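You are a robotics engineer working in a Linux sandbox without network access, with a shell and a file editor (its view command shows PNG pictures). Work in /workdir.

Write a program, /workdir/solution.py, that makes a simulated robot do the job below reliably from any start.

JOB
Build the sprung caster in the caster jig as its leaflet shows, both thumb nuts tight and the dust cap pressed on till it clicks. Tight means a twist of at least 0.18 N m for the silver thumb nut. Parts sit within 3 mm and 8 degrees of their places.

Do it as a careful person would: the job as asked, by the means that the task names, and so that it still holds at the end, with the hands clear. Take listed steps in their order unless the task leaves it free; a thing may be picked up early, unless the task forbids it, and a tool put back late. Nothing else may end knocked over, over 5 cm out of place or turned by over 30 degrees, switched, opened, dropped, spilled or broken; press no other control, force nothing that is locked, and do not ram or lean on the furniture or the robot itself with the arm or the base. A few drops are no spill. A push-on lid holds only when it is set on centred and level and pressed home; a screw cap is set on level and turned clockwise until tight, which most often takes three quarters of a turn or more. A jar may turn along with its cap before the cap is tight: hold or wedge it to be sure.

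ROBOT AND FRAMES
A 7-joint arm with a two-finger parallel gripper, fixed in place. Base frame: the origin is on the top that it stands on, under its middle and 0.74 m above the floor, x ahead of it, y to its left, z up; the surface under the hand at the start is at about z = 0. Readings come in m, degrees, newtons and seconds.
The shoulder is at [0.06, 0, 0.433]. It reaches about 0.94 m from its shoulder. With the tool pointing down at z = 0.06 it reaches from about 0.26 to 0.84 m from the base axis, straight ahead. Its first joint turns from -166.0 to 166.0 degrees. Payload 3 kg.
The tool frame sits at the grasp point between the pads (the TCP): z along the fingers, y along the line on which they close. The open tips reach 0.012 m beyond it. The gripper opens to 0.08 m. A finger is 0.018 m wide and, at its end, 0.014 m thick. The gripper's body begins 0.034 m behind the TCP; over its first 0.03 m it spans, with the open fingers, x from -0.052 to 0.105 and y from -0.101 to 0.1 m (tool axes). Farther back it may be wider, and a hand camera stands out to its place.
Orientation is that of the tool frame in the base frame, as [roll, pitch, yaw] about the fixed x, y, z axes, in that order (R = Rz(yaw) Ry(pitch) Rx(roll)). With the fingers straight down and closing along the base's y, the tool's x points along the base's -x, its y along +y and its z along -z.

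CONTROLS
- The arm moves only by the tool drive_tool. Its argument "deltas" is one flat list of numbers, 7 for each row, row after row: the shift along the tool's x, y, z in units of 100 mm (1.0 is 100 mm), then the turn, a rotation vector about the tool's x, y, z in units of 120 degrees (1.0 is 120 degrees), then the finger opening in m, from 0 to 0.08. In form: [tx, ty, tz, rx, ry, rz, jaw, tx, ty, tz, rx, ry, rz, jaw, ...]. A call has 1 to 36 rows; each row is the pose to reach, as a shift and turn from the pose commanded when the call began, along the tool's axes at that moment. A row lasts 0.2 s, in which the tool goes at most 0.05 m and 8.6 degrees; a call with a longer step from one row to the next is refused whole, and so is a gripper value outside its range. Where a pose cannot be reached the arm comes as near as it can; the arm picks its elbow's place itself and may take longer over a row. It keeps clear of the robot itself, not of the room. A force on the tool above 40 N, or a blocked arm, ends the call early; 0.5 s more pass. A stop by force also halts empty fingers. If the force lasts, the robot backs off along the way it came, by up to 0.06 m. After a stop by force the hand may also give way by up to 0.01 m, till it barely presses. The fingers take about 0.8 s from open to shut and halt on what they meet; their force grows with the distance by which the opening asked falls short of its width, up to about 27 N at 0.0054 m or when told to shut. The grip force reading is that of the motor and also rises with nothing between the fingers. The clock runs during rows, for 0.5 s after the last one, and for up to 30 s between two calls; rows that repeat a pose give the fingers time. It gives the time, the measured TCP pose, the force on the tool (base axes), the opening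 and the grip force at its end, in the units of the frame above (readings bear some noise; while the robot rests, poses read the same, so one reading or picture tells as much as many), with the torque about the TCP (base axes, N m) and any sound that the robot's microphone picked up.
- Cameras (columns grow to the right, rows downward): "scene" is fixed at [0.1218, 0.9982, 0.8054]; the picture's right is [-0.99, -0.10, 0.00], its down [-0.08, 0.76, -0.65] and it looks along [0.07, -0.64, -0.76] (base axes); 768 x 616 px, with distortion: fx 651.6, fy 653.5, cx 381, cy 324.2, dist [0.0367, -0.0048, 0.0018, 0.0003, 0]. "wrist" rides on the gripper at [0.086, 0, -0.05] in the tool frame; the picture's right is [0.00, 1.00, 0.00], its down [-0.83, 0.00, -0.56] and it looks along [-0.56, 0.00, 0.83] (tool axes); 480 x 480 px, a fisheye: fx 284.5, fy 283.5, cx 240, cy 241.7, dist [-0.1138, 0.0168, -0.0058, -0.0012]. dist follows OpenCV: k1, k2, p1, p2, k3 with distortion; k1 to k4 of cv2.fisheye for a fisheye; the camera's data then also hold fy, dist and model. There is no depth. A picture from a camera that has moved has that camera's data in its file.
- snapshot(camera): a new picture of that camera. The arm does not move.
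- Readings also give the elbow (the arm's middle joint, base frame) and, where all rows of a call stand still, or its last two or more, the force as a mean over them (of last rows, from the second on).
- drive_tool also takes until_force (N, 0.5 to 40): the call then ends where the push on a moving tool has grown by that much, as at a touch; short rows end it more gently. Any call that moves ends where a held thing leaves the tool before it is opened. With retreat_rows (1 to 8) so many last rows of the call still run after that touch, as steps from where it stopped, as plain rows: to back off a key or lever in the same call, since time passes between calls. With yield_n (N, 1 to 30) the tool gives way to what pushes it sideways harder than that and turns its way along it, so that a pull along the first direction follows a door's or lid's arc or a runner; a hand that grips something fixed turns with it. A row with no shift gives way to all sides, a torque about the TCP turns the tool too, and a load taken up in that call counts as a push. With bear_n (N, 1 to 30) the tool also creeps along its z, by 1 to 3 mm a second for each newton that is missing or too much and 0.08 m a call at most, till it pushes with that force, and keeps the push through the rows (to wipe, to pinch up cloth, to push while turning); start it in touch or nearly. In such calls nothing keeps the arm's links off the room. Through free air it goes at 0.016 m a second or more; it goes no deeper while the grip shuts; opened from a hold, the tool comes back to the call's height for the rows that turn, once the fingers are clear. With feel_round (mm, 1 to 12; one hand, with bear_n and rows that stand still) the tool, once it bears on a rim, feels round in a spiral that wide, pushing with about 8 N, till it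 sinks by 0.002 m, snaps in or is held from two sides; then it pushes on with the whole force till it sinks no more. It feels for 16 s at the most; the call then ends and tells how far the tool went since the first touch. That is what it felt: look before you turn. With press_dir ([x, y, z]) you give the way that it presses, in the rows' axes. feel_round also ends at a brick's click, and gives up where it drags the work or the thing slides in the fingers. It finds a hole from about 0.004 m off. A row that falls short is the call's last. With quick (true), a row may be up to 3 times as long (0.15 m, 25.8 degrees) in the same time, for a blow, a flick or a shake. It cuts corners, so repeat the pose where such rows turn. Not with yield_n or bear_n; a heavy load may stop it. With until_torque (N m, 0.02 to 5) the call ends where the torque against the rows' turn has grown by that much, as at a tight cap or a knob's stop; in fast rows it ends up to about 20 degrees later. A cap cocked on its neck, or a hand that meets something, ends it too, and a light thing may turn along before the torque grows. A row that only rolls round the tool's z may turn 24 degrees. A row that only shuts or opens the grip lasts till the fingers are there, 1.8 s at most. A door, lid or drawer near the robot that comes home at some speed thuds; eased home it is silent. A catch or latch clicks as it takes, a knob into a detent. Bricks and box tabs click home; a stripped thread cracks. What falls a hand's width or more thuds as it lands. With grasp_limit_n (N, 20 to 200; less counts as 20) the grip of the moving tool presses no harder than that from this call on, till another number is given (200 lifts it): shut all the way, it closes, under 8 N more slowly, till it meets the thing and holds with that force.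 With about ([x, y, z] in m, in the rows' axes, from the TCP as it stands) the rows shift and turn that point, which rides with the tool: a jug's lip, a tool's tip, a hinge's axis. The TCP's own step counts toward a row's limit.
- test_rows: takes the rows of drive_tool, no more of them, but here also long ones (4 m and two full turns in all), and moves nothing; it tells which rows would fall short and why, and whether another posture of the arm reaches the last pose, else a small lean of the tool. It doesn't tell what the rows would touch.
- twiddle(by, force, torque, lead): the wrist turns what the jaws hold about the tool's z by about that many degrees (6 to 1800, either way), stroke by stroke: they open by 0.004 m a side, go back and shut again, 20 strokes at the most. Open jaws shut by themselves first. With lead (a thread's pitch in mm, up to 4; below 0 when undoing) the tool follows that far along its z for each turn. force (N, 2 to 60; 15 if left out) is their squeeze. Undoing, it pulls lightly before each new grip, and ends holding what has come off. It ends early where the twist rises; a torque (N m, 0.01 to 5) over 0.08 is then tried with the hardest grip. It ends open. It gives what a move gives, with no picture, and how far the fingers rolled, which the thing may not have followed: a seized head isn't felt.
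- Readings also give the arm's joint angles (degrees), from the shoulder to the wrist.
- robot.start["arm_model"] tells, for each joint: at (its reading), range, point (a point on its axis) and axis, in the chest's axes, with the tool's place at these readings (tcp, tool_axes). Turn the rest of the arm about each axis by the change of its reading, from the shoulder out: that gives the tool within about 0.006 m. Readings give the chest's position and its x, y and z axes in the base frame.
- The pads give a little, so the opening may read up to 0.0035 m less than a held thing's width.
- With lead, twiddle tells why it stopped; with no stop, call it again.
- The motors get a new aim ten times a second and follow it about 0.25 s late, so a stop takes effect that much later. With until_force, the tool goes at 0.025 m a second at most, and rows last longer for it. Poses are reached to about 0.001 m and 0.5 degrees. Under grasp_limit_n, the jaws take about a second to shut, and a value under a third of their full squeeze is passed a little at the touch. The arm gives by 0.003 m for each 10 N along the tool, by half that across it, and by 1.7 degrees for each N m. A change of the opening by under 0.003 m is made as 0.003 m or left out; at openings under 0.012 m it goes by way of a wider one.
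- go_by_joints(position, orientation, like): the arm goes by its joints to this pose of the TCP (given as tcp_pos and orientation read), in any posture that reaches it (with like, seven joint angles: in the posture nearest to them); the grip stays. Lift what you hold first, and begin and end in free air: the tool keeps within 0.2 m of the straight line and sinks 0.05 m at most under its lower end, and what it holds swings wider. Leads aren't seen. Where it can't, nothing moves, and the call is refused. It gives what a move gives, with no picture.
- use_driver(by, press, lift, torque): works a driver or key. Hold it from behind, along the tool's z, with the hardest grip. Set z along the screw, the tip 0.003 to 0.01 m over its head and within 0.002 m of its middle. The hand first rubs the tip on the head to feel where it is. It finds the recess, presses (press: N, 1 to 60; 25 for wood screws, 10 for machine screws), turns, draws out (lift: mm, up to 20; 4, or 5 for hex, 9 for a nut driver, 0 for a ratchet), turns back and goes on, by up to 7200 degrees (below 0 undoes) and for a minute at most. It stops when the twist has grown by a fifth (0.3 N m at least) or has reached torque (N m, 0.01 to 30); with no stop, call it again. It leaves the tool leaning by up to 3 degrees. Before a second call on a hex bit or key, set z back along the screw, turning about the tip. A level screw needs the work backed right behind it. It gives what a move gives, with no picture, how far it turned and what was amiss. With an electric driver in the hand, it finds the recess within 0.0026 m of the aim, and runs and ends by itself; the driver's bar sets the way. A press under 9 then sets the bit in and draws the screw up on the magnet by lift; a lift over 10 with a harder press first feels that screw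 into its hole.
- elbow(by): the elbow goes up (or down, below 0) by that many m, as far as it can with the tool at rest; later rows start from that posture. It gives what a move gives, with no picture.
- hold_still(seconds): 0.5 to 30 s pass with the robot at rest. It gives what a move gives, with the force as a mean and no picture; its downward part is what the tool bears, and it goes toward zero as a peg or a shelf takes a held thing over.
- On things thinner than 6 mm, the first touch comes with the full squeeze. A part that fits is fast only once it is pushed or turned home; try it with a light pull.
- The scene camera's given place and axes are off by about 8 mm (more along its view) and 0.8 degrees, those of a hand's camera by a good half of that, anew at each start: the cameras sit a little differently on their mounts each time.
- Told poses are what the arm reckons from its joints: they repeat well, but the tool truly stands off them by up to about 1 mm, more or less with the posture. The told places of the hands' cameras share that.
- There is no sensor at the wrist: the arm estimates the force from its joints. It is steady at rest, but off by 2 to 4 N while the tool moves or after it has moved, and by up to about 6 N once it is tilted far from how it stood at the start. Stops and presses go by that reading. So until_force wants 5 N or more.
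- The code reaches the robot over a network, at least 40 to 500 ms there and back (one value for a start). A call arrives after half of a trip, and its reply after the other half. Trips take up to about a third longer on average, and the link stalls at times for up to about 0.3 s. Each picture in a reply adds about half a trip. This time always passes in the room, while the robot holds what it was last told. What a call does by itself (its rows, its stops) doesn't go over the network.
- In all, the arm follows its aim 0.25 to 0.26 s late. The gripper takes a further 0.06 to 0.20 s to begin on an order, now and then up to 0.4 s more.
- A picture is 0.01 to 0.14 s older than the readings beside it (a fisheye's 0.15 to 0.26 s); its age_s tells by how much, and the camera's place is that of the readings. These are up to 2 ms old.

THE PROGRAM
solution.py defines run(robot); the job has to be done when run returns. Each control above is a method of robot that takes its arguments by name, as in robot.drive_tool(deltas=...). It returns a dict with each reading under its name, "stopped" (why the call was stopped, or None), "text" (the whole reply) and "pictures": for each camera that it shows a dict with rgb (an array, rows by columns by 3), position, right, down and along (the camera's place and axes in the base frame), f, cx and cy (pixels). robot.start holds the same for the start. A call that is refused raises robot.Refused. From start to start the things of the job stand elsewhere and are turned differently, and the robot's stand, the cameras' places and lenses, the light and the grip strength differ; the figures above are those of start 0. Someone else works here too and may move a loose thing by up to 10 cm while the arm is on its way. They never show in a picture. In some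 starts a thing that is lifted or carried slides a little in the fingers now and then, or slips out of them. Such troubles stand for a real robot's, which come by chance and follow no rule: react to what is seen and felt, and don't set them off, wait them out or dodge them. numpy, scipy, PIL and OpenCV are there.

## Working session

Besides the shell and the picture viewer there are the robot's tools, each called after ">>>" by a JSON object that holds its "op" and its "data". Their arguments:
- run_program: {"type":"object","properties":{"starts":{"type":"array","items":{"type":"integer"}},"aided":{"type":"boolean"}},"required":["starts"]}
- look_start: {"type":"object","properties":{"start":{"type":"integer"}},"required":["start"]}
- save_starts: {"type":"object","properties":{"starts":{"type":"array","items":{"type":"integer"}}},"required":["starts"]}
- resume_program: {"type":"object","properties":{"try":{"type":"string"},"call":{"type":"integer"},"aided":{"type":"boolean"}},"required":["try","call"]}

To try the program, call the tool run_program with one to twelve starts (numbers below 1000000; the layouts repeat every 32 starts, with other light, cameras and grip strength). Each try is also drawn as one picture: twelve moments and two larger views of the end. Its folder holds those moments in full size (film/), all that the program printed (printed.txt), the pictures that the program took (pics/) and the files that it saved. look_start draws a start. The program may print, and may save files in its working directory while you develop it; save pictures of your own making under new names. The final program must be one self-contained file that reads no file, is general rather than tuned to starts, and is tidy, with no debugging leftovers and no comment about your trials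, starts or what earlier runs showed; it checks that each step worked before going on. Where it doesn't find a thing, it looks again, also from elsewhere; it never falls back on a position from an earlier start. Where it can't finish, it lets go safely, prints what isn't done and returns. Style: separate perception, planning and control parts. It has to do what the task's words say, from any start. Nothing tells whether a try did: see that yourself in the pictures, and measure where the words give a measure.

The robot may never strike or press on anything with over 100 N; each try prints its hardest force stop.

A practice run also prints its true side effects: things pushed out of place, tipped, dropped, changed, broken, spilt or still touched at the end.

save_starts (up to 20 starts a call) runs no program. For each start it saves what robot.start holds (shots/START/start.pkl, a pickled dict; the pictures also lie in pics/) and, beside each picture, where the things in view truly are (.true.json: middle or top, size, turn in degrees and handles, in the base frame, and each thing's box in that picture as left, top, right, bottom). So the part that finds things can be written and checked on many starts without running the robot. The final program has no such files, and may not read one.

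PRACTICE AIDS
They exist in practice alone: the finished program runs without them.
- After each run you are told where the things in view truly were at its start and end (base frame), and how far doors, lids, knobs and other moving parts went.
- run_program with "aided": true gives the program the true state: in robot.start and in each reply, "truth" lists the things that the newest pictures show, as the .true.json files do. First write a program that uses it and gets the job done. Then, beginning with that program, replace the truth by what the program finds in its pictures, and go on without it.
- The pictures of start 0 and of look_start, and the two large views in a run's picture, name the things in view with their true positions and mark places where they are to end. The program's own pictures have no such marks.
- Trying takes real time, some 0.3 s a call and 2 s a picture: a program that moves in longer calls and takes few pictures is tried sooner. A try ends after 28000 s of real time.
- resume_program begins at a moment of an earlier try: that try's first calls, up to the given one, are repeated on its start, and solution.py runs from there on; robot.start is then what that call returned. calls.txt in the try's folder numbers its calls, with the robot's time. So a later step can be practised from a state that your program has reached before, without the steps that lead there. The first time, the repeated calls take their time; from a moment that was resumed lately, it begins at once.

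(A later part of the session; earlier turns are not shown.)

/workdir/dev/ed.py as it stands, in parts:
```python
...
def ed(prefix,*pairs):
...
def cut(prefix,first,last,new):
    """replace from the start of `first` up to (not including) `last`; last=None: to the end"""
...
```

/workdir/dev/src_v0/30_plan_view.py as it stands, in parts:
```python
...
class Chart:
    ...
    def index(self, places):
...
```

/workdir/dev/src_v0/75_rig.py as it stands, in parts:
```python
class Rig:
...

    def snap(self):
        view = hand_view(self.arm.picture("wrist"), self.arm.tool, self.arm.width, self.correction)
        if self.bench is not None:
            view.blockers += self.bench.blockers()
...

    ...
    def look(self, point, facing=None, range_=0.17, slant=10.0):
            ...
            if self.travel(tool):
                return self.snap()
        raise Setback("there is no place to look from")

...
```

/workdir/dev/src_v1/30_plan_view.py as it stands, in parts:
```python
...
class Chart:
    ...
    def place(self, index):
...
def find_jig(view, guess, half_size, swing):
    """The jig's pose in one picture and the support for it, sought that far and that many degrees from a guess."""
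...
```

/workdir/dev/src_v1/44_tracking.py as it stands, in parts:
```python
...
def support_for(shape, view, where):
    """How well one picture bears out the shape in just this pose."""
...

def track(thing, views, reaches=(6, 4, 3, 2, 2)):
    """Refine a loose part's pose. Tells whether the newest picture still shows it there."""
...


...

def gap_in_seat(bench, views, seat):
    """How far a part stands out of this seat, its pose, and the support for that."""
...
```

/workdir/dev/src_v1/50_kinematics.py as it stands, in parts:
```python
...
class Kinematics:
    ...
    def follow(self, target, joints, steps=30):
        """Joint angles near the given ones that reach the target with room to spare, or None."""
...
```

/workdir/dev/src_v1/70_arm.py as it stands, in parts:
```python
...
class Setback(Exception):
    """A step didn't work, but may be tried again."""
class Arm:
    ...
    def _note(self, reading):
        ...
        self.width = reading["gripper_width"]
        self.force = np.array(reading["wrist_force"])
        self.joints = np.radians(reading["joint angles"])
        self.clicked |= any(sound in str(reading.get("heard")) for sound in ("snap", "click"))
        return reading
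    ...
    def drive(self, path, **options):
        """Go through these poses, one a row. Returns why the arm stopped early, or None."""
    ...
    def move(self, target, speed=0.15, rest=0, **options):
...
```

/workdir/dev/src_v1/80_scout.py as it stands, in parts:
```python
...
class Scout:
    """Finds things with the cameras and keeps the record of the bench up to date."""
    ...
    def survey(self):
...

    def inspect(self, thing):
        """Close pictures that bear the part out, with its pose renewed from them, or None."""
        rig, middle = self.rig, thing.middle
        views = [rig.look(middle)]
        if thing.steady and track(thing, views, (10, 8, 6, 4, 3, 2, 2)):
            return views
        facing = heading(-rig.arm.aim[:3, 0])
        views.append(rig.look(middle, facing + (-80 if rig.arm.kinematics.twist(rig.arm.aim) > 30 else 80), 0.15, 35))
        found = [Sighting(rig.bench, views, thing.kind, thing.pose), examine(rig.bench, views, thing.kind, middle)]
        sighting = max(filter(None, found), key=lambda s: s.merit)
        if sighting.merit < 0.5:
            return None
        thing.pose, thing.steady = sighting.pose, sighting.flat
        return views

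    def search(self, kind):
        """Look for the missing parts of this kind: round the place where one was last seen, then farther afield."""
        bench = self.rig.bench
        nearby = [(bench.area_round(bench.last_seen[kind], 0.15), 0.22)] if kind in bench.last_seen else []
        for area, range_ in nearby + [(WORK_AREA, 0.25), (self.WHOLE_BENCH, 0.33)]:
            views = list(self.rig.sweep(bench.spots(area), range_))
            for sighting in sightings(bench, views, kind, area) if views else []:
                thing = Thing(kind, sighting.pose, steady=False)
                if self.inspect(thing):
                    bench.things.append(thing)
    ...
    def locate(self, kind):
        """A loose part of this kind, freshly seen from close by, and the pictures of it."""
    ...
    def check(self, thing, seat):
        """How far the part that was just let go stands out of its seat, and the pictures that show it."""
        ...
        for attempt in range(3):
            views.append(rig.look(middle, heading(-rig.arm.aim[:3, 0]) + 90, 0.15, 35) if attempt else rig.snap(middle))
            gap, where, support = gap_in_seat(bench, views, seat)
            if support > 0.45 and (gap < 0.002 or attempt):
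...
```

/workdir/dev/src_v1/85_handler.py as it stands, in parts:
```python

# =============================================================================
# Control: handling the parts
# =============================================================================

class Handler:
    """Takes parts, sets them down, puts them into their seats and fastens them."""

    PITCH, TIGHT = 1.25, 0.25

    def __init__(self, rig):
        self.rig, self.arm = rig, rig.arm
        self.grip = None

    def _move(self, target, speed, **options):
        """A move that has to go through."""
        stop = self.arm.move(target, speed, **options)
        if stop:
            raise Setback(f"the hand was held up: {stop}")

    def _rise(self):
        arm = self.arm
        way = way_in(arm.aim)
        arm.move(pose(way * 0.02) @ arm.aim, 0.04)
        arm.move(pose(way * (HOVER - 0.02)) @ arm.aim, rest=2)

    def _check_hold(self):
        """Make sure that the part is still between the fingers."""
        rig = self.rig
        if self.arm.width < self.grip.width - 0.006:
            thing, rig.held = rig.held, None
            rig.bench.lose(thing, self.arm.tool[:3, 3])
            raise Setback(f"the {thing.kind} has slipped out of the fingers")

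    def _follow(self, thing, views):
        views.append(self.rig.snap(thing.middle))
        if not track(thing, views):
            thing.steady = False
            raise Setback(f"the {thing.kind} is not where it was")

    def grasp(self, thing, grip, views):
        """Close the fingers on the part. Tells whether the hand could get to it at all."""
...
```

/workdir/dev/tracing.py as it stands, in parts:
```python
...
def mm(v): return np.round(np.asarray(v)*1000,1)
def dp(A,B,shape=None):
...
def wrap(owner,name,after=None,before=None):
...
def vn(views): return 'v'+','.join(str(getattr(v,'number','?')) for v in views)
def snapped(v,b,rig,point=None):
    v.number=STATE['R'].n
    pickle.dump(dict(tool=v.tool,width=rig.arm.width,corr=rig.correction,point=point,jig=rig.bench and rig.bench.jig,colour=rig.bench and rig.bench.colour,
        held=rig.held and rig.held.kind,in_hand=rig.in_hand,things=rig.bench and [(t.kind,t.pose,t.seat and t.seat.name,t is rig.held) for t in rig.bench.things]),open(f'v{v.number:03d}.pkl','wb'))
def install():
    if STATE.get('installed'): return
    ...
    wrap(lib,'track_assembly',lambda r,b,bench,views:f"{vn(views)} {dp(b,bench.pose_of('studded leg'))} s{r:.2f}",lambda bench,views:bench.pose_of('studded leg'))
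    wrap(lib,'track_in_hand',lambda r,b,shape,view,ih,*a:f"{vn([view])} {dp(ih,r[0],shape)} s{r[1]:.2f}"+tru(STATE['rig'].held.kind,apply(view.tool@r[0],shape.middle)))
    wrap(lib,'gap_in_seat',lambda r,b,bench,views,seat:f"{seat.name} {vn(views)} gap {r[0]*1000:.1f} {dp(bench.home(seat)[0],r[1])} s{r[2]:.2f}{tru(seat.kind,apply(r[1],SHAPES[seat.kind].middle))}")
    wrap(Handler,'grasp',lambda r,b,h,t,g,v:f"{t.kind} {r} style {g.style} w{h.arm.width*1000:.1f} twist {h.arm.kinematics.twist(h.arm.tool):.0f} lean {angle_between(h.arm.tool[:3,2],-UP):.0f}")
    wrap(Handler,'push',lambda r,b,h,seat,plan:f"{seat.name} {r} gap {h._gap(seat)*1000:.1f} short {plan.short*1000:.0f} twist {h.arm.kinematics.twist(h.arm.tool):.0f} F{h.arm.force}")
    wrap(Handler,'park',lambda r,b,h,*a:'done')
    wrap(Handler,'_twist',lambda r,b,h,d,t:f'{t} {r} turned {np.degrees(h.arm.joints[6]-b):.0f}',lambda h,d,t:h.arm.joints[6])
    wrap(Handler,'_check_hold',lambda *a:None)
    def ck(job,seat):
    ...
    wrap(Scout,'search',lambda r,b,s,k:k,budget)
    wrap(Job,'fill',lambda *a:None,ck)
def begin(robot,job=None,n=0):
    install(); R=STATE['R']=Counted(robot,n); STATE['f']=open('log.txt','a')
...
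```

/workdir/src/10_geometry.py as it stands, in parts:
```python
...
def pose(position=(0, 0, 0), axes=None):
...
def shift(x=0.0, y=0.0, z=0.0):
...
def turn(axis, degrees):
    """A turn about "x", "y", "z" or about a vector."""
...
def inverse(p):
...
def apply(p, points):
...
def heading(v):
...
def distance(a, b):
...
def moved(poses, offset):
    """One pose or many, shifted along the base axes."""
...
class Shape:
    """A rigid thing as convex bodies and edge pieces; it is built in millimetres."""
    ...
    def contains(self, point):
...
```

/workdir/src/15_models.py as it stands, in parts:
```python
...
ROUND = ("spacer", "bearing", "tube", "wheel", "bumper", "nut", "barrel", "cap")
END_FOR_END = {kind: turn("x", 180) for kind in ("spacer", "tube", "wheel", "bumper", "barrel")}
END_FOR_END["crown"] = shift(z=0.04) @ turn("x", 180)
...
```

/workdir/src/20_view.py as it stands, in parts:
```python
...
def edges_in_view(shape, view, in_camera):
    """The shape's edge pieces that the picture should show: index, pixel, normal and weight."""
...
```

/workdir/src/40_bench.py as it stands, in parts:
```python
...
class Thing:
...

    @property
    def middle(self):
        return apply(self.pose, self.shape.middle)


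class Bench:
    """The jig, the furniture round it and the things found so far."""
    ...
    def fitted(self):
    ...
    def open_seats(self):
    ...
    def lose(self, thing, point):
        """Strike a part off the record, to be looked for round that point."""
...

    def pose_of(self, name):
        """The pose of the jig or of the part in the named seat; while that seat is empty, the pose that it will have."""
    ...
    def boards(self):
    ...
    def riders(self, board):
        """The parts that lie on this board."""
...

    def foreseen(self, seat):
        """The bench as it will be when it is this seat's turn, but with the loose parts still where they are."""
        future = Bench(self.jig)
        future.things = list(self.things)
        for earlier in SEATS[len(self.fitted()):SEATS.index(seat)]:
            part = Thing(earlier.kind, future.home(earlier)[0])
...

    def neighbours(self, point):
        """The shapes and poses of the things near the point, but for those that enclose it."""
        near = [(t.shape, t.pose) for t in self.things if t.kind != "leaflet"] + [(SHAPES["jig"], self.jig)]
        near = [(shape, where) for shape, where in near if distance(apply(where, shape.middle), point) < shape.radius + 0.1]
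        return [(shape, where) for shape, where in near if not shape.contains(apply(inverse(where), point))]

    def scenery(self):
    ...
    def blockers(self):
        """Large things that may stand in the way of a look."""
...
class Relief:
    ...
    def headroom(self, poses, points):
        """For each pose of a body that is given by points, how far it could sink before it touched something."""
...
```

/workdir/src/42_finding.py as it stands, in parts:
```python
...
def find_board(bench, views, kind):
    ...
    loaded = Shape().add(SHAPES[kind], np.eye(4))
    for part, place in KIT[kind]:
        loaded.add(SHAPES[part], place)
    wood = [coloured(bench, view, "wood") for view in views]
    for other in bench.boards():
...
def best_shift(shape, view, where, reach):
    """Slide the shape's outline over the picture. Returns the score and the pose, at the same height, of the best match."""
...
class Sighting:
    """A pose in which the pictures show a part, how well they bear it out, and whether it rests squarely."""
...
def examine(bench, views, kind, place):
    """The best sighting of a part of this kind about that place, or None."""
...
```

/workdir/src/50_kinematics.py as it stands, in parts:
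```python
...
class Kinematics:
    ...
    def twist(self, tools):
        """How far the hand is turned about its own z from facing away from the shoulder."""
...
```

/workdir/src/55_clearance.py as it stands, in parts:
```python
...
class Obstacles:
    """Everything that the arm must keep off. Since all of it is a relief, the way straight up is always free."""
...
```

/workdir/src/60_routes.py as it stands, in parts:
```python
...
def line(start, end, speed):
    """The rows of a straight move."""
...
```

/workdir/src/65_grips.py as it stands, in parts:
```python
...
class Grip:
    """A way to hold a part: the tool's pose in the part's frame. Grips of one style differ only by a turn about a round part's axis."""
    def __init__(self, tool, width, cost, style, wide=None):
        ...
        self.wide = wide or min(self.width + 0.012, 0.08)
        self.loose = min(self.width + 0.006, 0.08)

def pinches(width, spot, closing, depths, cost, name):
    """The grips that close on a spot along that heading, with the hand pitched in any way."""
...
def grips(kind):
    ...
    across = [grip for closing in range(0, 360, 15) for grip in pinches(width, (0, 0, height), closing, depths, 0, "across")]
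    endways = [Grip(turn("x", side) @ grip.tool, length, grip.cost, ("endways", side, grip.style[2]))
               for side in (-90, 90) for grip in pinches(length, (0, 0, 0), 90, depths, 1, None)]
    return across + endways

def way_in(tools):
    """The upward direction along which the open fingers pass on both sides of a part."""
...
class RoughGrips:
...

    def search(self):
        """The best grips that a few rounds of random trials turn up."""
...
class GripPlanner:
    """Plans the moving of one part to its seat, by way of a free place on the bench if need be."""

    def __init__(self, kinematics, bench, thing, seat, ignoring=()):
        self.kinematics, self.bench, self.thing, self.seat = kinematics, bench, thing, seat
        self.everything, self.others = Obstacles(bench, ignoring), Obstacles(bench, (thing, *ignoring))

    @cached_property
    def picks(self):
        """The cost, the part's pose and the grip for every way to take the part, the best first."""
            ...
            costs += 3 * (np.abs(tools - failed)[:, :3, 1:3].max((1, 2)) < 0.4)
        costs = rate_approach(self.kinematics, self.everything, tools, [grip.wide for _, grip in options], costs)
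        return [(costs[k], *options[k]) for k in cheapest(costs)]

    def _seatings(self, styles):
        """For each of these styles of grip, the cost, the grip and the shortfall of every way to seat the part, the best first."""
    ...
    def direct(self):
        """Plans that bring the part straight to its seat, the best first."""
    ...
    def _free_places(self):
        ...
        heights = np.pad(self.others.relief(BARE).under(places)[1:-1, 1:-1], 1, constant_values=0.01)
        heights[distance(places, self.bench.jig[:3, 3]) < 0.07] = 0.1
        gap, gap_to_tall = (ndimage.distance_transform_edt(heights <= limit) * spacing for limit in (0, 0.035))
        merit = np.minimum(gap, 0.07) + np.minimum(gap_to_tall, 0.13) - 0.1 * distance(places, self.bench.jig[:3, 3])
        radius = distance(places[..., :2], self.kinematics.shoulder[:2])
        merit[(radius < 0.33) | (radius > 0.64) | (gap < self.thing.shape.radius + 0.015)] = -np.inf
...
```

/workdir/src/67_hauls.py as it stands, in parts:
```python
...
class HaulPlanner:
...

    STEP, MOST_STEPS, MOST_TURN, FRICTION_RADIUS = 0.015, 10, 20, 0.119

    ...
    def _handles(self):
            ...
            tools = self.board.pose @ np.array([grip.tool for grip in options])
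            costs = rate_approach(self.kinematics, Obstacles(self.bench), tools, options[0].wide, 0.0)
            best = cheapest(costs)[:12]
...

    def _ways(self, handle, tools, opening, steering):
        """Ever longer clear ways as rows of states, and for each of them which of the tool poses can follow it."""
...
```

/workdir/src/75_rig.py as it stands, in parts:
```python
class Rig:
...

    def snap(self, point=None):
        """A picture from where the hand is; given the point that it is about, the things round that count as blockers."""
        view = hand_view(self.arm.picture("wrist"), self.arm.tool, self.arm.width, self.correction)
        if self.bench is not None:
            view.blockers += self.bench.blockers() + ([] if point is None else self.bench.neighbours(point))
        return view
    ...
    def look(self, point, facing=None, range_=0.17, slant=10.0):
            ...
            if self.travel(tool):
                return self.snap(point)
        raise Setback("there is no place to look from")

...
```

```bash
cd /workdir/dev; cat > e1.py <<'EOF'
from ed import *
ed('67','0.015, 10, 20, 0.119','0.015, 14, 50, 0.119')
ed('65','''    endways = [Grip(turn("x", side)''','''    by_corners = [Grip(grip.tool @ shift(x=side * 0.006), width, 1, ("corner", side, grip.style[1])) for side in (-1, 1)
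                  for closing in range(0, 360, 15) for grip in pinches(width, (0, 0, height), closing, (11,), 0, None)]
    endways = [Grip(turn("x", side)''','    return across + endways','    return across + endways + (by_corners if kind == "nut" else [])',
'''        heights[distance(places, self.bench.jig[:3, 3]) < 0.07] = 0.1
''','''        heights[distance(places, self.bench.jig[:3, 3]) < 0.07] = 0.1
        for origin in self.bench.hauled_from.values():
            heights[distance(places, origin[:3, 3]) < 0.15] = 0.02
''','''    def __init__(self, kinematics, bench, thing, seat, ignoring=()):
        self.kinematics, self.bench, self.thing, self.seat = kinematics, bench, thing, seat
        self.everything, self.others = Obstacles(bench, ignoring), Obstacles(bench, (thing, *ignoring))
''','''    def __init__(self, kinematics, bench, thing, seat):
        self.kinematics, self.bench, self.thing, self.seat = kinematics, bench, thing, seat
        self.others = Obstacles(bench, (thing,))
''','self.everything, tools','Obstacles(self.bench), tools','''    def _seatings(self''','''    @property
    def difficulty(self):
        return self.picks[0][0] if self.picks else np.inf

    def _seatings(self''')
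ed('15','for kind in ("spacer", "tube", "wheel", "bumper", "barrel")}','for kind in ("spacer", "bearing", "tube", "wheel", "bumper", "barrel")}')
ed('40','''        """The bench as it will be when it is this seat's turn, but with the loose parts still where they are."""
        future = Bench(self.jig)
        future.things = list(self.things)
''','''        """The bench as it will be when it is this seat's turn."""
        future = Bench(self.jig)
        used_up = {s.kind for s in SEATS} - {s.kind for s in SEATS[SEATS.index(seat):]}
        future.things = [t for t in self.things if t.seat is not None or t.kind not in used_up]
''','''    def neighbours(self, point):
        """The shapes and poses of the things near the point, but for those that enclose it."""
''','''    def focus(self, view, point):
        """The view, for use on what lies at this point: from now on the things round that count as blockers."""
''','''        return [(shape, where) for shape, where in near if not shape.contains(apply(inverse(where), point))]
''','''        view.blockers += [(shape, where) for shape, where in near if not shape.contains(apply(inverse(where), point))]
        return view
''','''    def foreseen(self''','''    def board_under(self, thing):
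        return next((board for board in self.boards() if thing in self.riders(board)), None)

    def parts_near(self, point, reach):
        """The parts within reach of the point that lie about outside the boards' holders, the nearest first."""
        parts = [t for t in self.things if t.seat is None and t.holder is None and t.kind not in (*KIT, "leaflet")]
        return sorted((t for t in parts if distance(t.middle, point) < reach), key=lambda t: distance(t.middle, point))

    def foreseen(self''','''    def pose_of(self''','''    def move_board(self, board, motion):
        for thing in self.riders(board) + [board]:
            thing.pose = motion @ thing.pose

    def pose_of(self''')
ed('42','''    for part, place in KIT[kind]:
        loaded.add(SHAPES[part], place)
''','''    for k, (part, place) in enumerate(KIT[kind]):
        if (kind, k) not in bench.empty_holders:
            loaded.add(SHAPES[part], place)
''')
cut('44','def track(thing','def gap_in_seat','''def track(thing, views, reach=0):
    """Refine a loose part's pose, which may be that many pixels out. Tells whether the newest picture allows it to be there."""
    shape, view = thing.shape, views[-1]
    if edges_in_view(shape, view, inverse(view.pose) @ thing.pose)[3].sum() < 12:
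        return not reach
    spread = (5, 5, 0.7, 0.5, 0.5, 4) if thing.steady else (4, 4, 2, 3, 3, 4)
    guesses = [(thing.pose, (3, 2, 2)), (best_shift(shape, view, thing.pose, reach or 6)[1], (5, 4, 3, 2, 2))]
    found = [fit(shape, views, guess, spread, reaches, slack=0.3)[0] for guess, reaches in guesses]
    supports = [support_for(shape, view, where) for where in found]
    if max(supports) < 0.4:
        return False
    thing.pose = found[int(supports[1] > supports[0] + 0.03)]
    return True


def combined(things):
    """Several things as one shape, in the frame of the first."""
    whole = Shape()
    for thing in things:
        whole.add(thing.shape, inverse(things[0].pose) @ thing.pose)
    return whole


def track_board(bench, view, board):
    """Renew the pose of a board and of what lies on it. Tells whether the picture bears it out."""
    loaded = combined([board] + bench.riders(board))
    guesses = [(board.pose, (3, 2, 2)), (best_shift(loaded, view, board.pose, 16)[1], (8, 6, 4, 3, 2, 2))]
    where, support = max((fit(loaded, [view], guess, (5, 5, 0, 0, 0, 3), reaches) for guess, reaches in guesses), key=lambda f: f[1])
    if support > 0.4:
        bench.move_board(board, where @ inverse(board.pose))
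    return support > 0.4


def track_assembly(bench, views):
    """What has been built has some play in the jig: renew its pose. Returns the support for it."""
    parts = sorted(bench.fitted(), key=lambda thing: SEATS.index(thing.seat))
    base = parts[0].pose
    where, support = fit(combined(parts), views, base, (2, 2, 0.1, 0.1, 0.1, 2), slack=0.3)
    for thing in parts:
        thing.pose = where @ inverse(base) @ thing.pose
    return support


def track_in_hand(shape, view, in_hand, spread):
    """A held part's pose in the tool's frame, and the support for it."""
    where, support = fit(shape, [view], view.tool @ in_hand, spread, (5, 4, 3, 2, 2), view.tool, 0.3)
    return inverse(view.tool) @ where, support


def slid_in_hand(shape, view, in_hand):
    """The likeliest pose in the tool's frame of a part that may have slid or tipped between the pads, and the support for it."""
    guesses = [shift(x, 0, z) @ turn("y", tip) @ in_hand
               for x in (0, -0.003, 0.003) for z in (0, 0.003, 0.006, 0.01) for tip in (0, -8, 8)]
    guesses.sort(key=lambda guess: -best_shift(shape, view, view.tool @ guess, 2)[0])
    return max((track_in_hand(shape, view, guess, (1.5, 0.3, 2, 0.3, 5, 0.3)) for guess in guesses[:5]), key=lambda f: f[1])


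''')
ed('75','''    def snap(self, point=None):
        """A picture from where the hand is; given the point that it is about, the things round that count as blockers."""
''','''    def snap(self):
        """A picture from where the hand is."""
''','''self.bench.blockers() + ([] if point is None else self.bench.neighbours(point))''','self.bench.blockers()',
'''                return self.snap(point)
''','''                return self.snap()
''')
cut('80','    def inspect(self','    def search(self','''    def inspect(self, thing):
        """Close pictures that bear the part out, with its pose renewed from them, or None."""
        rig, bench = self.rig, self.rig.bench
        view, board = rig.look(thing.middle), bench.board_under(thing)
        if board is not None:
            track_board(bench, view, board)
        middle = thing.middle
        views = [bench.focus(view, middle)]
        if thing.steady and track(thing, views, 16):
            return views
        facing = heading(-rig.arm.aim[:3, 0]) + (-80 if rig.arm.kinematics.twist(rig.arm.aim) > 30 else 80)
        views.append(bench.focus(rig.look(middle, facing, 0.15, 35), middle))
        found = [Sighting(bench, views, thing.kind, thing.pose), examine(bench, views, thing.kind, middle)]
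        sighting = max(filter(None, found), key=lambda s: s.merit)
        if sighting.merit < 0.5:
            return None
        thing.pose, thing.steady = sighting.pose, sighting.flat
        return views

    def inspect_board(self, board):
        if not track_board(self.rig.bench, self.rig.look(board.middle, range_=0.22), board):
            self.survey()

''')
ed('80','''            views.append(rig.look(middle, heading(-rig.arm.aim[:3, 0]) + 90, 0.15, 35) if attempt else rig.snap(middle))
''','''            view = rig.look(middle, heading(-rig.arm.aim[:3, 0]) + 90, 0.15, 35) if attempt else rig.snap()
            views.append(bench.focus(view, middle))
''')
open('../src/85_handler.py','w').write('''

# =============================================================================
# Control: handling the parts
# =============================================================================

class Handler:
    """Takes parts, sets them down, puts them into their seats and fastens them."""

    THREAD_PITCH, TIGHT_TORQUE = 1.25, 0.2

    def __init__(self, rig):
        self.rig, self.arm = rig, rig.arm
        self.grip, self.support = None, 0.0
        self.target, self.short = None, 0.0

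    def _move(self, target, speed, **options):
        """A move that has to go through."""
        stop = self.arm.move(target, speed, **options)
        if stop:
            raise Setback(f"the hand was held up: {stop}")

    def _rise(self):
        arm = self.arm
        way = way_in(arm.aim)
        arm.move(moved(arm.aim, way * 0.02), 0.04)
        arm.move(moved(arm.aim, way * (HOVER - 0.02)), rest=2)

    def _descend(self, tool, gently):
        """Bring the open fingers down to this pose; a light touch just before it does no harm."""
        arm, way = self.arm, way_in(tool)
        self._move(moved(tool, way * 0.03), 0.1, rest=1)
        rows = line(arm.aim, moved(tool, way * 0.008), 0.025)
        stop = arm.drive(rows + line(rows[-1], tool, 0.006 if gently else 0.02) + [tool] * 2, until_force=10)
        if stop and distance(arm.tool[:3, 3], tool[:3, 3]) > 0.0025:
            raise Setback(f"the hand was held up: {stop}")

    def _close(self, grip):
        if abs(self.arm.grip(0) - grip.width) > 0.004:
            raise Setback(f"the fingers closed to {self.arm.width / MM:.1f} mm instead of {grip.width / MM:.1f}")

    def _open_and_rise(self, opening):
        self.arm.grip(opening)
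        self._rise()

    def _check_hold(self):
        """Make sure that the part is still between the fingers."""
        rig = self.rig
        if self.arm.width < self.grip.width - 0.006:
            thing, rig.held = rig.held, None
            rig.bench.lose(thing, self.arm.tool[:3, 3])
            raise Setback(f"the {thing.kind} has slipped out of the fingers")

    def _follow(self, thing, views):
        views.append(self.rig.bench.focus(self.rig.snap(), thing.middle))
        if not track(thing, views):
            thing.steady = False
            raise Setback(f"the {thing.kind} is not where it was")

    def grasp(self, thing, grip, views):
        """Close the fingers on the part. Tells whether the hand could get to it at all."""
        rig, arm, tool = self.rig, self.arm, thing.pose @ grip.tool
        self.grip, arm.jaw = grip, grip.wide
        if not rig.travel(moved(tool, way_in(tool) * HOVER), onward=[tool]):
            return False
        self._follow(thing, views)
        tool = pose((thing.pose @ grip.tool)[:3, 3], tool[:3, :3]) if grip.style == "rough" else thing.pose @ grip.tool
        try:
            self._descend(tool, gently=grip.style == "rough")
            self._follow(thing, views)
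            self._close(grip)
        except Setback:
            thing.steady = False
            thing.failed_grips.append(tool)
            self._open_and_rise(grip.wide)
            raise
        in_hand = inverse(arm.tool) @ thing.pose
        centred = shift(y=-apply(in_hand, grip.tool[:3, 3])[1]) @ in_hand
        rig.held, view = thing, rig.bench.focus(rig.snap(), thing.middle)
        rig.in_hand, self.support = track_in_hand(thing.shape, view, centred, (1, 1, 0.1, 0.5, 0.3, 1.5))
        return True

    def lift(self):
        thing = self.rig.held
        self.rig.bench.empty_holders.add(thing.holder)
        thing.holder, thing.failed_grips = None, []
        self._rise()
        self._check_hold()

    def release(self):
        """Let go and draw the hand clear, with the wrist turned well back from its stops."""
        rig, arm = self.rig, self.arm
        rig.held.pose, rig.held = arm.tool @ rig.in_hand, None
        self._open_and_rise(self.grip.loose)
        wrist = np.degrees(arm.joints[6])
        if not -185 < wrist < 95:
            rig.travel(arm.aim @ turn("z", np.clip(wrist, -150, 60) - wrist))

    def _look_at_load(self):
        """Take a picture and renew from it how the part sits in the fingers."""
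        rig = self.rig
        self._check_hold()
        view, shape = rig.snap(), rig.held.shape
        in_hand, support = track_in_hand(shape, view, rig.in_hand, (0.3, 0.3, 1.5, 0.3, 2, 0.3))
        slid, support_if_slid = slid_in_hand(shape, view, rig.in_hand)
        rig.in_hand = slid if support_if_slid > support + 0.08 else in_hand
        view.blockers.append((shape, view.tool @ rig.in_hand))
        return view

    def park(self, goals):
        """Stand the part on the bench, at the first of the goals that the hand can get to."""
        rig, arm = self.rig, self.arm

        def tool(height):
            return moved(target @ inverse(rig.in_hand), height * UP)

        for target, short in goals[:8]:
            if rig.travel(tool(HOVER), onward=[tool(short)]):
                self._look_at_load()
                self._move(tool(0.006), 0.06, rest=1)
                arm.move(tool(short or -0.002), 0.004, until_force=6)
                self._check_hold()
                rig.held.steady = False
                return self.release()
        raise Setback("there is no way to a free place")

    def haul(self, board, haul):
        """Pull a board along by its peg or rail. Tells whether the hand could get to that at all."""
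        rig, arm, tool = self.rig, self.arm, board.pose @ haul.grip.tool
        way = [moved(tool, step) for step in haul.shifts]
        arm.jaw = haul.grip.wide
        if not rig.travel(moved(tool, way_in(tool) * HOVER), onward=way):
            return False
        rig.bench.hauled_from.setdefault(board.kind, board.pose)
        try:
            self._descend(tool, gently=True)
            self._close(haul.grip)
            arm.drive([row for a, b in zip(way, way[1:]) for row in line(a, b, 0.02)] + way[-1:] * 2, until_force=15)
            rig.bench.move_board(board, haul.motions[np.argmin(distance(haul.shifts, (arm.tool - tool)[:3, 3]))])
        finally:
            self._open_and_rise(haul.grip.wide)
        return True

    def _seat_tool(self, seat, gap):
        """The tool's pose with the part that far out of its seat."""
        home, way = self.rig.bench.home(seat)
        return moved(home @ self.target @ inverse(self.rig.in_hand), way * gap)

    def _gap(self, seat):
        home, way = self.rig.bench.home(seat)
        return float((self.arm.tool @ self.rig.in_hand - home)[:3, 3] @ way)

    def _line_up(self, seat, goals):
        """Bring the part in front of its seat, and measure both from there."""
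        rig = self.rig
        for self.target, self.short in goals[:8]:
            if rig.travel(self._seat_tool(seat, seat.lead + 0.012), onward=[self._seat_tool(seat, self.short)]):
                view = self._look_at_load()
                if rig.bench.fitted():
                    track_assembly(rig.bench, [view])
                return self._move(self._seat_tool(seat, seat.lead + 0.002), 0.03, rest=1)
        raise Setback(f"there is no way to the {seat.name}'s seat")

    def push(self, seat):
        """Slide the part in, slowly wherever it may touch. Tells whether it got as far as it should."""
        bottom = self.short or seat.bottom
        legs = [(seat.lead - 0.005, 0.004), (bottom + 0.004, 0.01), (bottom - (0.001 if self.short else seat.play), 0.003)]
        for gap, speed in legs:
            if gap < self._gap(seat) and self.arm.move(self._seat_tool(seat, gap), speed, until_force=seat.force):
                break
        self._check_hold()
        return self._gap(seat) < bottom + 0.003

    def insert(self, seat, goals):
        for _ in range(3):
            self._line_up(seat, goals)
            if self.push(seat):
                return
            self.arm.move(self._seat_tool(seat, seat.lead + 0.012), 0.03)
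        raise Setback(f"the {seat.name} jams")

    def _tighten(self):
        """Turn the nut slowly with the hardest grip. Returns the twist that it stands up to, which falls away as the fingers open."""
        arm = self.arm
        arm.jaw, wrist = arm.width, np.degrees(arm.joints[6])
        arm.move(arm.aim @ turn("z", min(wrist, 50) - wrist))
        arm.grip(0)
        arm.drive([arm.aim @ turn("z", a) for a in range(2, 31, 2)], until_torque=0.45)
        strained = arm.twisting
        arm.grip(self.grip.loose)
        return abs(strained - arm.twisting)

    def screw(self):
        """Run the nut down and tighten it. Tells whether it is tight."""
        arm = self.arm
        for _ in range(6):
            before = arm.tool[2, 3]
            arm.act("twiddle", by=720, force=25, torque=0.22, lead=self.THREAD_PITCH)
            if (arm.reading["stopped"] or before - arm.tool[2, 3] < 0.001) and self._tighten() > self.TIGHT_TORQUE:
                return True
        return False

    def press(self, seat):
        """Press the cap on, harder and harder. Tells whether it clicked."""
        arm = self.arm
        for force in (14, 20, 28):
            arm.move(self._seat_tool(seat, self._gap(seat) - 0.01), 0.004, until_force=force)
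            if arm.clicked:
                return True
        return False

    def put_down(self, seat):
        """Set down whatever the hand still holds."""
        rig = self.rig
        if rig.held is not None:
            self._check_hold()
            self.park(GripPlanner(self.arm.kinematics, rig.bench, rig.held, seat).resting_places(self.grip))

    def let_go_here(self):
        """As a last resort, lower the held part until it rests on something and let go."""
        arm = self.arm
        room = self.rig.obstacles().headroom(arm.aim, self.rig.opening, BARE, self.rig.load())[0]
        arm.move(moved(arm.aim, -UP * max(room - 0.01, 0)), 0.025, until_force=6)
        arm.move(moved(arm.aim, -UP * 0.015), 0.004, until_force=6)
        self.release()
''')
ed('70','''        self.force = np.array(reading["wrist_force"])
''','''        self.force = np.array(reading["wrist_force"])
        self.twisting = float(self.tool[:3, 2] @ reading["moment"])
''')
ed('65','''        self.loose = min(self.width + 0.006, 0.08)''','''        self.loose = wide or min(self.width + 0.006, 0.08)''')
open('../src/90_job.py','w').write('''

# =============================================================================
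# The job
# =============================================================================

class Job:
    """Builds the caster, seat after seat."""

    def __init__(self, robot):
        self.rig = Rig(robot)
        self.kinematics = self.rig.arm.kinematics
        self.scout, self.handler = Scout(self.rig), Handler(self.rig)

    @property
    def bench(self):
        return self.rig.bench

    def _planner(self, thing):
        seat = next(seat for seat in self.bench.open_seats() if seat.kind == thing.kind)
        return GripPlanner(self.kinematics, self.bench, thing, seat)

    def _pick_up(self, thing, views, plans):
        """Lift the part by the first of the plans that the arm can follow. Returns that plan, or None."""
        for plan in islice(plans, 6):
            thing.pose = plan.where
            if self.handler.grasp(thing, plan.grip, views):
                self.handler.lift()
                return plan
        return None

    def _park(self, thing, views, plans):
        plan = self._pick_up(thing, views, plans)
        if plan is not None:
            self.handler.park(plan.goals)
        return plan is not None

    def _put_aside(self, thing):
        """Move a part that isn't needed yet to a free place. Tells whether that was done."""
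        views = self.scout.inspect(thing)
        planner = self._planner(thing)
        return bool(views) and (self._park(thing, views, planner.by_parking()) or self._park(thing, views, planner.by_rough_grip()))

    def _haul(self, board, hauls):
        if not any(self.handler.haul(board, haul) for haul in hauls[:40:5]):
            return False
        self.scout.inspect_board(board)
        return True

    def _make_way(self, thing, views):
        """Do one thing toward getting at a part that no proper grip can reach."""
        board = self.bench.board_under(thing)
        if board is not None and self._haul(board, HaulPlanner(self.kinematics, self.bench, board).uncovering(thing)):
            return
        if self._park(thing, views, self._planner(thing).by_rough_grip()):
            return
        if not any(self._put_aside(other) for other in self.bench.parts_near(thing.middle, 0.25) if other is not thing):
            raise Setback(f"the hand can't get at the {thing.kind}")

    def _fasten(self, seat):
        if seat.kind == "nut":
            return self.handler.screw()
        return self.handler.press(seat) if seat.kind == "cap" else True

    def _fit(self, thing, seat, plan):
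        """Put the held part into its seat and see that it is home; grip it and try again if it is not."""
        self.rig.arm.clicked = False
        self.handler.insert(seat, plan.goals)
        for _ in range(3):
            fast = self._fasten(seat)
            self.handler.release()
            gap, views = self.scout.check(thing, seat)
            if fast and gap < 0.002:
                thing.seat = seat
                return
            thing.pose = thing.pose @ self.handler.target
            if self.handler.short or not self.handler.grasp(thing, plan.grip, views):
                break
            self.handler.push(seat)
        raise Setback(f"the {seat.name} doesn't go home")

    def fill(self, seat):
        for _ in range(12):
            try:
                self.handler.put_down(seat)
                thing, views = self.scout.locate(seat.kind)
                planner = self._planner(thing)
                plan = self._pick_up(thing, views, planner.direct())
                if plan is not None:
                    return self._fit(thing, seat, plan)
                if not self._park(thing, views, planner.by_parking()):
                    self._make_way(thing, views)
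            except Setback as setback:
                print(f"{seat.name}: {setback}")
        raise Setback(f"the {seat.name} could not be fitted")

    def clear_jig(self):
        """Move away the parts beside the jig that the growing caster would shut in."""
        for thing in self.bench.parts_near(self.bench.jig[:3, 3], 0.2):
            last_seat = [seat for seat in SEATS if seat.kind == thing.kind][-1]
            later = GripPlanner(self.kinematics, self.bench.foreseen(last_seat), thing, last_seat)
            try:
                if later.difficulty > self._planner(thing).difficulty + 2.5:
                    self._put_aside(thing)
            except Setback as setback:
                print(f"{thing.kind}: {setback}")
                self.handler.put_down(last_seat)

    def put_boards_back(self):
        """Return the boards that were pulled far out of their places. Tells whether none is left so."""
        for _ in range(4):
            planners = [HaulPlanner(self.kinematics, self.bench, b) for b in self.bench.boards() if b.kind in self.bench.hauled_from]
            astray = [planner for planner in planners if planner.is_astray]
            if not astray:
                return True
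            try:
                self._haul(astray[0].board, astray[0].returning())
            except Setback as setback:
                print(f"{astray[0].board.kind}: {setback}")
                self.scout.survey()
        return False

    def build(self):
        self.scout.find_jig()
        self.scout.survey()
        self.clear_jig()
        for seat in SEATS:
            self.fill(seat)
            boards_back = self.put_boards_back()
        if not boards_back:
            raise Setback("a kitting board is still out of its place")

    def stand_down(self):
        """Leave the hand empty and well above the bench."""
        arm = self.rig.arm
        try:
            if self.rig.held is not None:
                self.handler.put_down(self._planner(self.rig.held).seat)
        except Setback:
            if self.rig.held is not None:
                self.handler.let_go_here()
        arm.move(moved(arm.aim, UP * max(0.22 - arm.aim[2, 3], 0)), rest=2)


def run(robot):
    job = Job(robot)
    try:
        job.build()
        print("The caster is built.")
    except (Setback, robot.Refused) as reason:
        left = SEATS if job.bench is None else job.bench.open_seats()
        print(f"Not finished: {reason}. Not fitted: {', '.join(seat.name for seat in left) or 'nothing'}.")
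    finally:
        job.stand_down()
''')
ed('67','''    def _ways(self''','''    @property
    def is_astray(self):
        gap, angle = self.strayed(np.eye(4))
        return gap > 0.03 or angle > 15

    def _ways(self''')
ed('/workdir/dev/tracing.py',"def snapped(v,b,rig,point=None):\n","def snapped(v,b,rig,point=None):\n",
'''lambda r,b,h,seat,plan:f"{seat.name} {r} gap {h._gap(seat)*1000:.1f} short {plan.short*1000:.0f}''','''lambda r,b,h,seat:f"{seat.name} {r} gap {h._gap(seat)*1000:.1f} short {h.short*1000:.0f}''',
'''    wrap(Handler,'_twist',lambda r,b,h,d,t:f'{t} {r} turned {np.degrees(h.arm.joints[6]-b):.0f}',lambda h,d,t:h.arm.joints[6])
''','''    wrap(Handler,'_tighten',lambda r,b,h:f'{r:.3f} now {h.arm.twisting:.3f}')
    wrap(Handler,'haul',lambda r,b,h,bd,hl:f'{bd.kind} {r} w{hl.grip.width*1000:.0f} plan {mm(hl.shifts[-1])} {dp(b,bd.pose)}',lambda h,bd,hl:bd.pose)
    wrap(lib,'track_board',lambda r,b,bench,v,bd:f'{bd.kind} {vn([v])} {r} {dp(b,bd.pose)}',lambda bench,v,bd:bd.pose)
    wrap(Handler,'_look_at_load',lambda r,b,h:f"{vn([r])} {dp(b,h.rig.in_hand,h.rig.held.shape)} s{support_for(h.rig.held.shape,unblocked(r),r.tool@h.rig.in_hand):.2f}",lambda h:h.rig.in_hand)
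''','''    wrap(lib,'track_in_hand',lambda r,b,shape,view,ih,*a:f"{vn([view])} {dp(ih,r[0],shape)} s{r[1]:.2f}"+''','''    wrap(lib,'track_in_hand',lambda r,b,shape,view,ih,sp:None if sp[0]!=1 else f"{vn([view])} {dp(ih,r[0],shape)} s{r[1]:.2f}"+''',
'def install():','''def unblocked(v):
    import copy; v=copy.copy(v); v.blockers=v.blockers[:-1]; return v
def no_screwing():
    """dev: leave the nuts on top of their studs, to save real time"""
    Handler.screw=lambda s:True
    for s in SEATS:
        if s.kind=='nut' and s.bottom: s.place=moved(s.place,UP*s.bottom); s.lead-=s.bottom; s.bottom=0.
def install():''',
"    wrap(Job,'fill',lambda *a:None,ck)","    wrap(Job,'fill',lambda *a:None,ck)\n    wrap(Job,'_make_way',lambda *a:'done'); wrap(Job,'_put_aside',lambda r,b,j,t:f'{t.kind} {r}')")
EOF
python e1.py; python t_plan.py 4; cat vw.py; cat t_survey.py
```

```text
4 pivot nut:park(p1d-170,t180)park(p1d-140,t110)park(p80d5,t30)p0d5 c0.6 11s
"""dev: load traced views.  python vw.py RUN n n n ... -> dev/v.png crops with model overlay"""
from devlib import *
def rundir(r): return glob.glob(f'/workdir/runs/{r}')[0] if '_' in r else r
def tv(run,n):
    d=rundir(run); m=pickle.load(open(f'{d}/v{n:03d}.pkl','rb'))
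    num=lambda f:int(''.join(c for c in f.split('/')[-1] if c.isdigit()))
    back=sorted(map(num,glob.glob(d+'/v*.pkl')))[::-1].index(n); f=sorted(glob.glob(d+'/pics/*_wrist.json'),key=num)[::-1][back]
    p=json.load(open(f)); p['rgb']=cv2.imread(f[:-4]+'png')[:,:,::-1].copy()
    v=hand_view(p,m['tool'],m['width'],m['corr']); v.meta=m; v.number=n
    if m['jig'] is not None:
        b=Bench(m['jig']); b.colour=m['colour']
        for k,P,seat,held in m['things']:
            t=Thing(k,P); t.seat=next((s for s in SEATS if s.name==seat),None); b.things.append(t)
            if held: v.held=t
        v.bench=b; v.blockers+=b.blockers()+([] if m['point'] is None else b.neighbours(m['point']))
    return v
def crop(v,point,size=120,sc=3,items=(),gamma=.7):
    if items: return draw(v,items,size,sc,centre=v.project(point),gamma=gamma)
    o=v.project(point)-size/2; M=np.array([[sc,0,-o[0]*sc],[0,sc,-o[1]*sc]],float)
    im=cv2.warpAffine(np.ascontiguousarray(v.rgb[:,:,::-1]),M,(int(size*sc),int(size*sc)),flags=cv2.INTER_CUBIC)
    return (255*(im/255.)**gamma).astype(np.uint8)
def save(ims,n): cv2.imwrite('/workdir/dev/v.png',mont(ims,n))
if __name__=='__main__':
    size=int(sys.argv[1]); ims=[]
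    for a in sys.argv[2:]:
        if '_' in a: run=a; continue
        v=tv(run,int(a)); p=v.meta['point']
        if p is None: p=apply(v.tool,[0,0,.012])
        ims.append(crop(v,p,size,360/size)); cv2.putText(ims[-1],a,(4,14),0,.5,(0,255,255),1)
    save(ims,min(len(ims),4))
from data import *
ns=[int(a) for a in sys.argv[1:]] or list(surveys())
for n in ns:
    b,V,C,T,_=load_survey(n); t0=time.time(); th=truth_things(T)
    b.colour=bench_colour(b,V); out=f'{n}:'
    def err(k,P):
        c=[t for t in T if KINDS.get(t['name'])==k]
        if not c: return 'no truth'
        t=c[0]; return f"{(P[:2,3]-t['centre'][:2])*1000} {(heading(P[:3,0])-t['yaw']+180)%360-180:.1f}"
    np.set_printoptions(precision=1)
    P,s=find_leaflet(b,V); out+=f' leaflet {err("leaflet",P)} {s:.2f}'; b.things.append(Thing('leaflet',P))
    for v in V: v.blockers.append((SHAPES['leaflet'],P))
    for k in KIT:
        P,s=find_board(b,V,k); out+=f' | {k[:4]} {err(k,P)} {s:.2f}'
        b.things+=[Thing(k,P)]+[Thing(a,P@p) for a,p in KIT[k]]
    print(out,f'{time.time()-t0:.1f}s')
    for k,cnt in (('wheel',1),('bumper',1),('studded leg',1),('nut',2)):
        t0=time.time(); P=likely_places(b,V,k,WORK_AREA); W=np.zeros(len(P)); out=f'    {k} {len(P)}'
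        for j,(p,w) in enumerate(zip(P[:cnt+(2 if k=='nut' else 0)],W)):
            f=examine(b,V,k,p); m=p if f is None else f.middle
            t=min((t for t in T if KINDS.get(t['name'])==k),key=lambda t:distance(t['centre'],m))
            d=(m-t['centre'])*1000
            out+=f" | {w:.2f} "+("None " if f is None else f"{f.merit:.2f}{'F' if f.flat else '-'} ")+(f"{d}"+(f" t{angle_between(f.pose[:3,2],UP):.0f}/{t['tilt']}" if f else '') if np.linalg.norm(d)<15 else f'FALSE {(apply(inverse(b.jig),m)[:2]*1000).round()}')
            if j<cnt and f is not None: b.things.append(Thing(k,f.pose))
        if k=='nut' or f is None or f.merit<.6 or 'FALSE' in out or np.linalg.norm(d)>3.5: print(out,f'{time.time()-t0:.0f}s')
```

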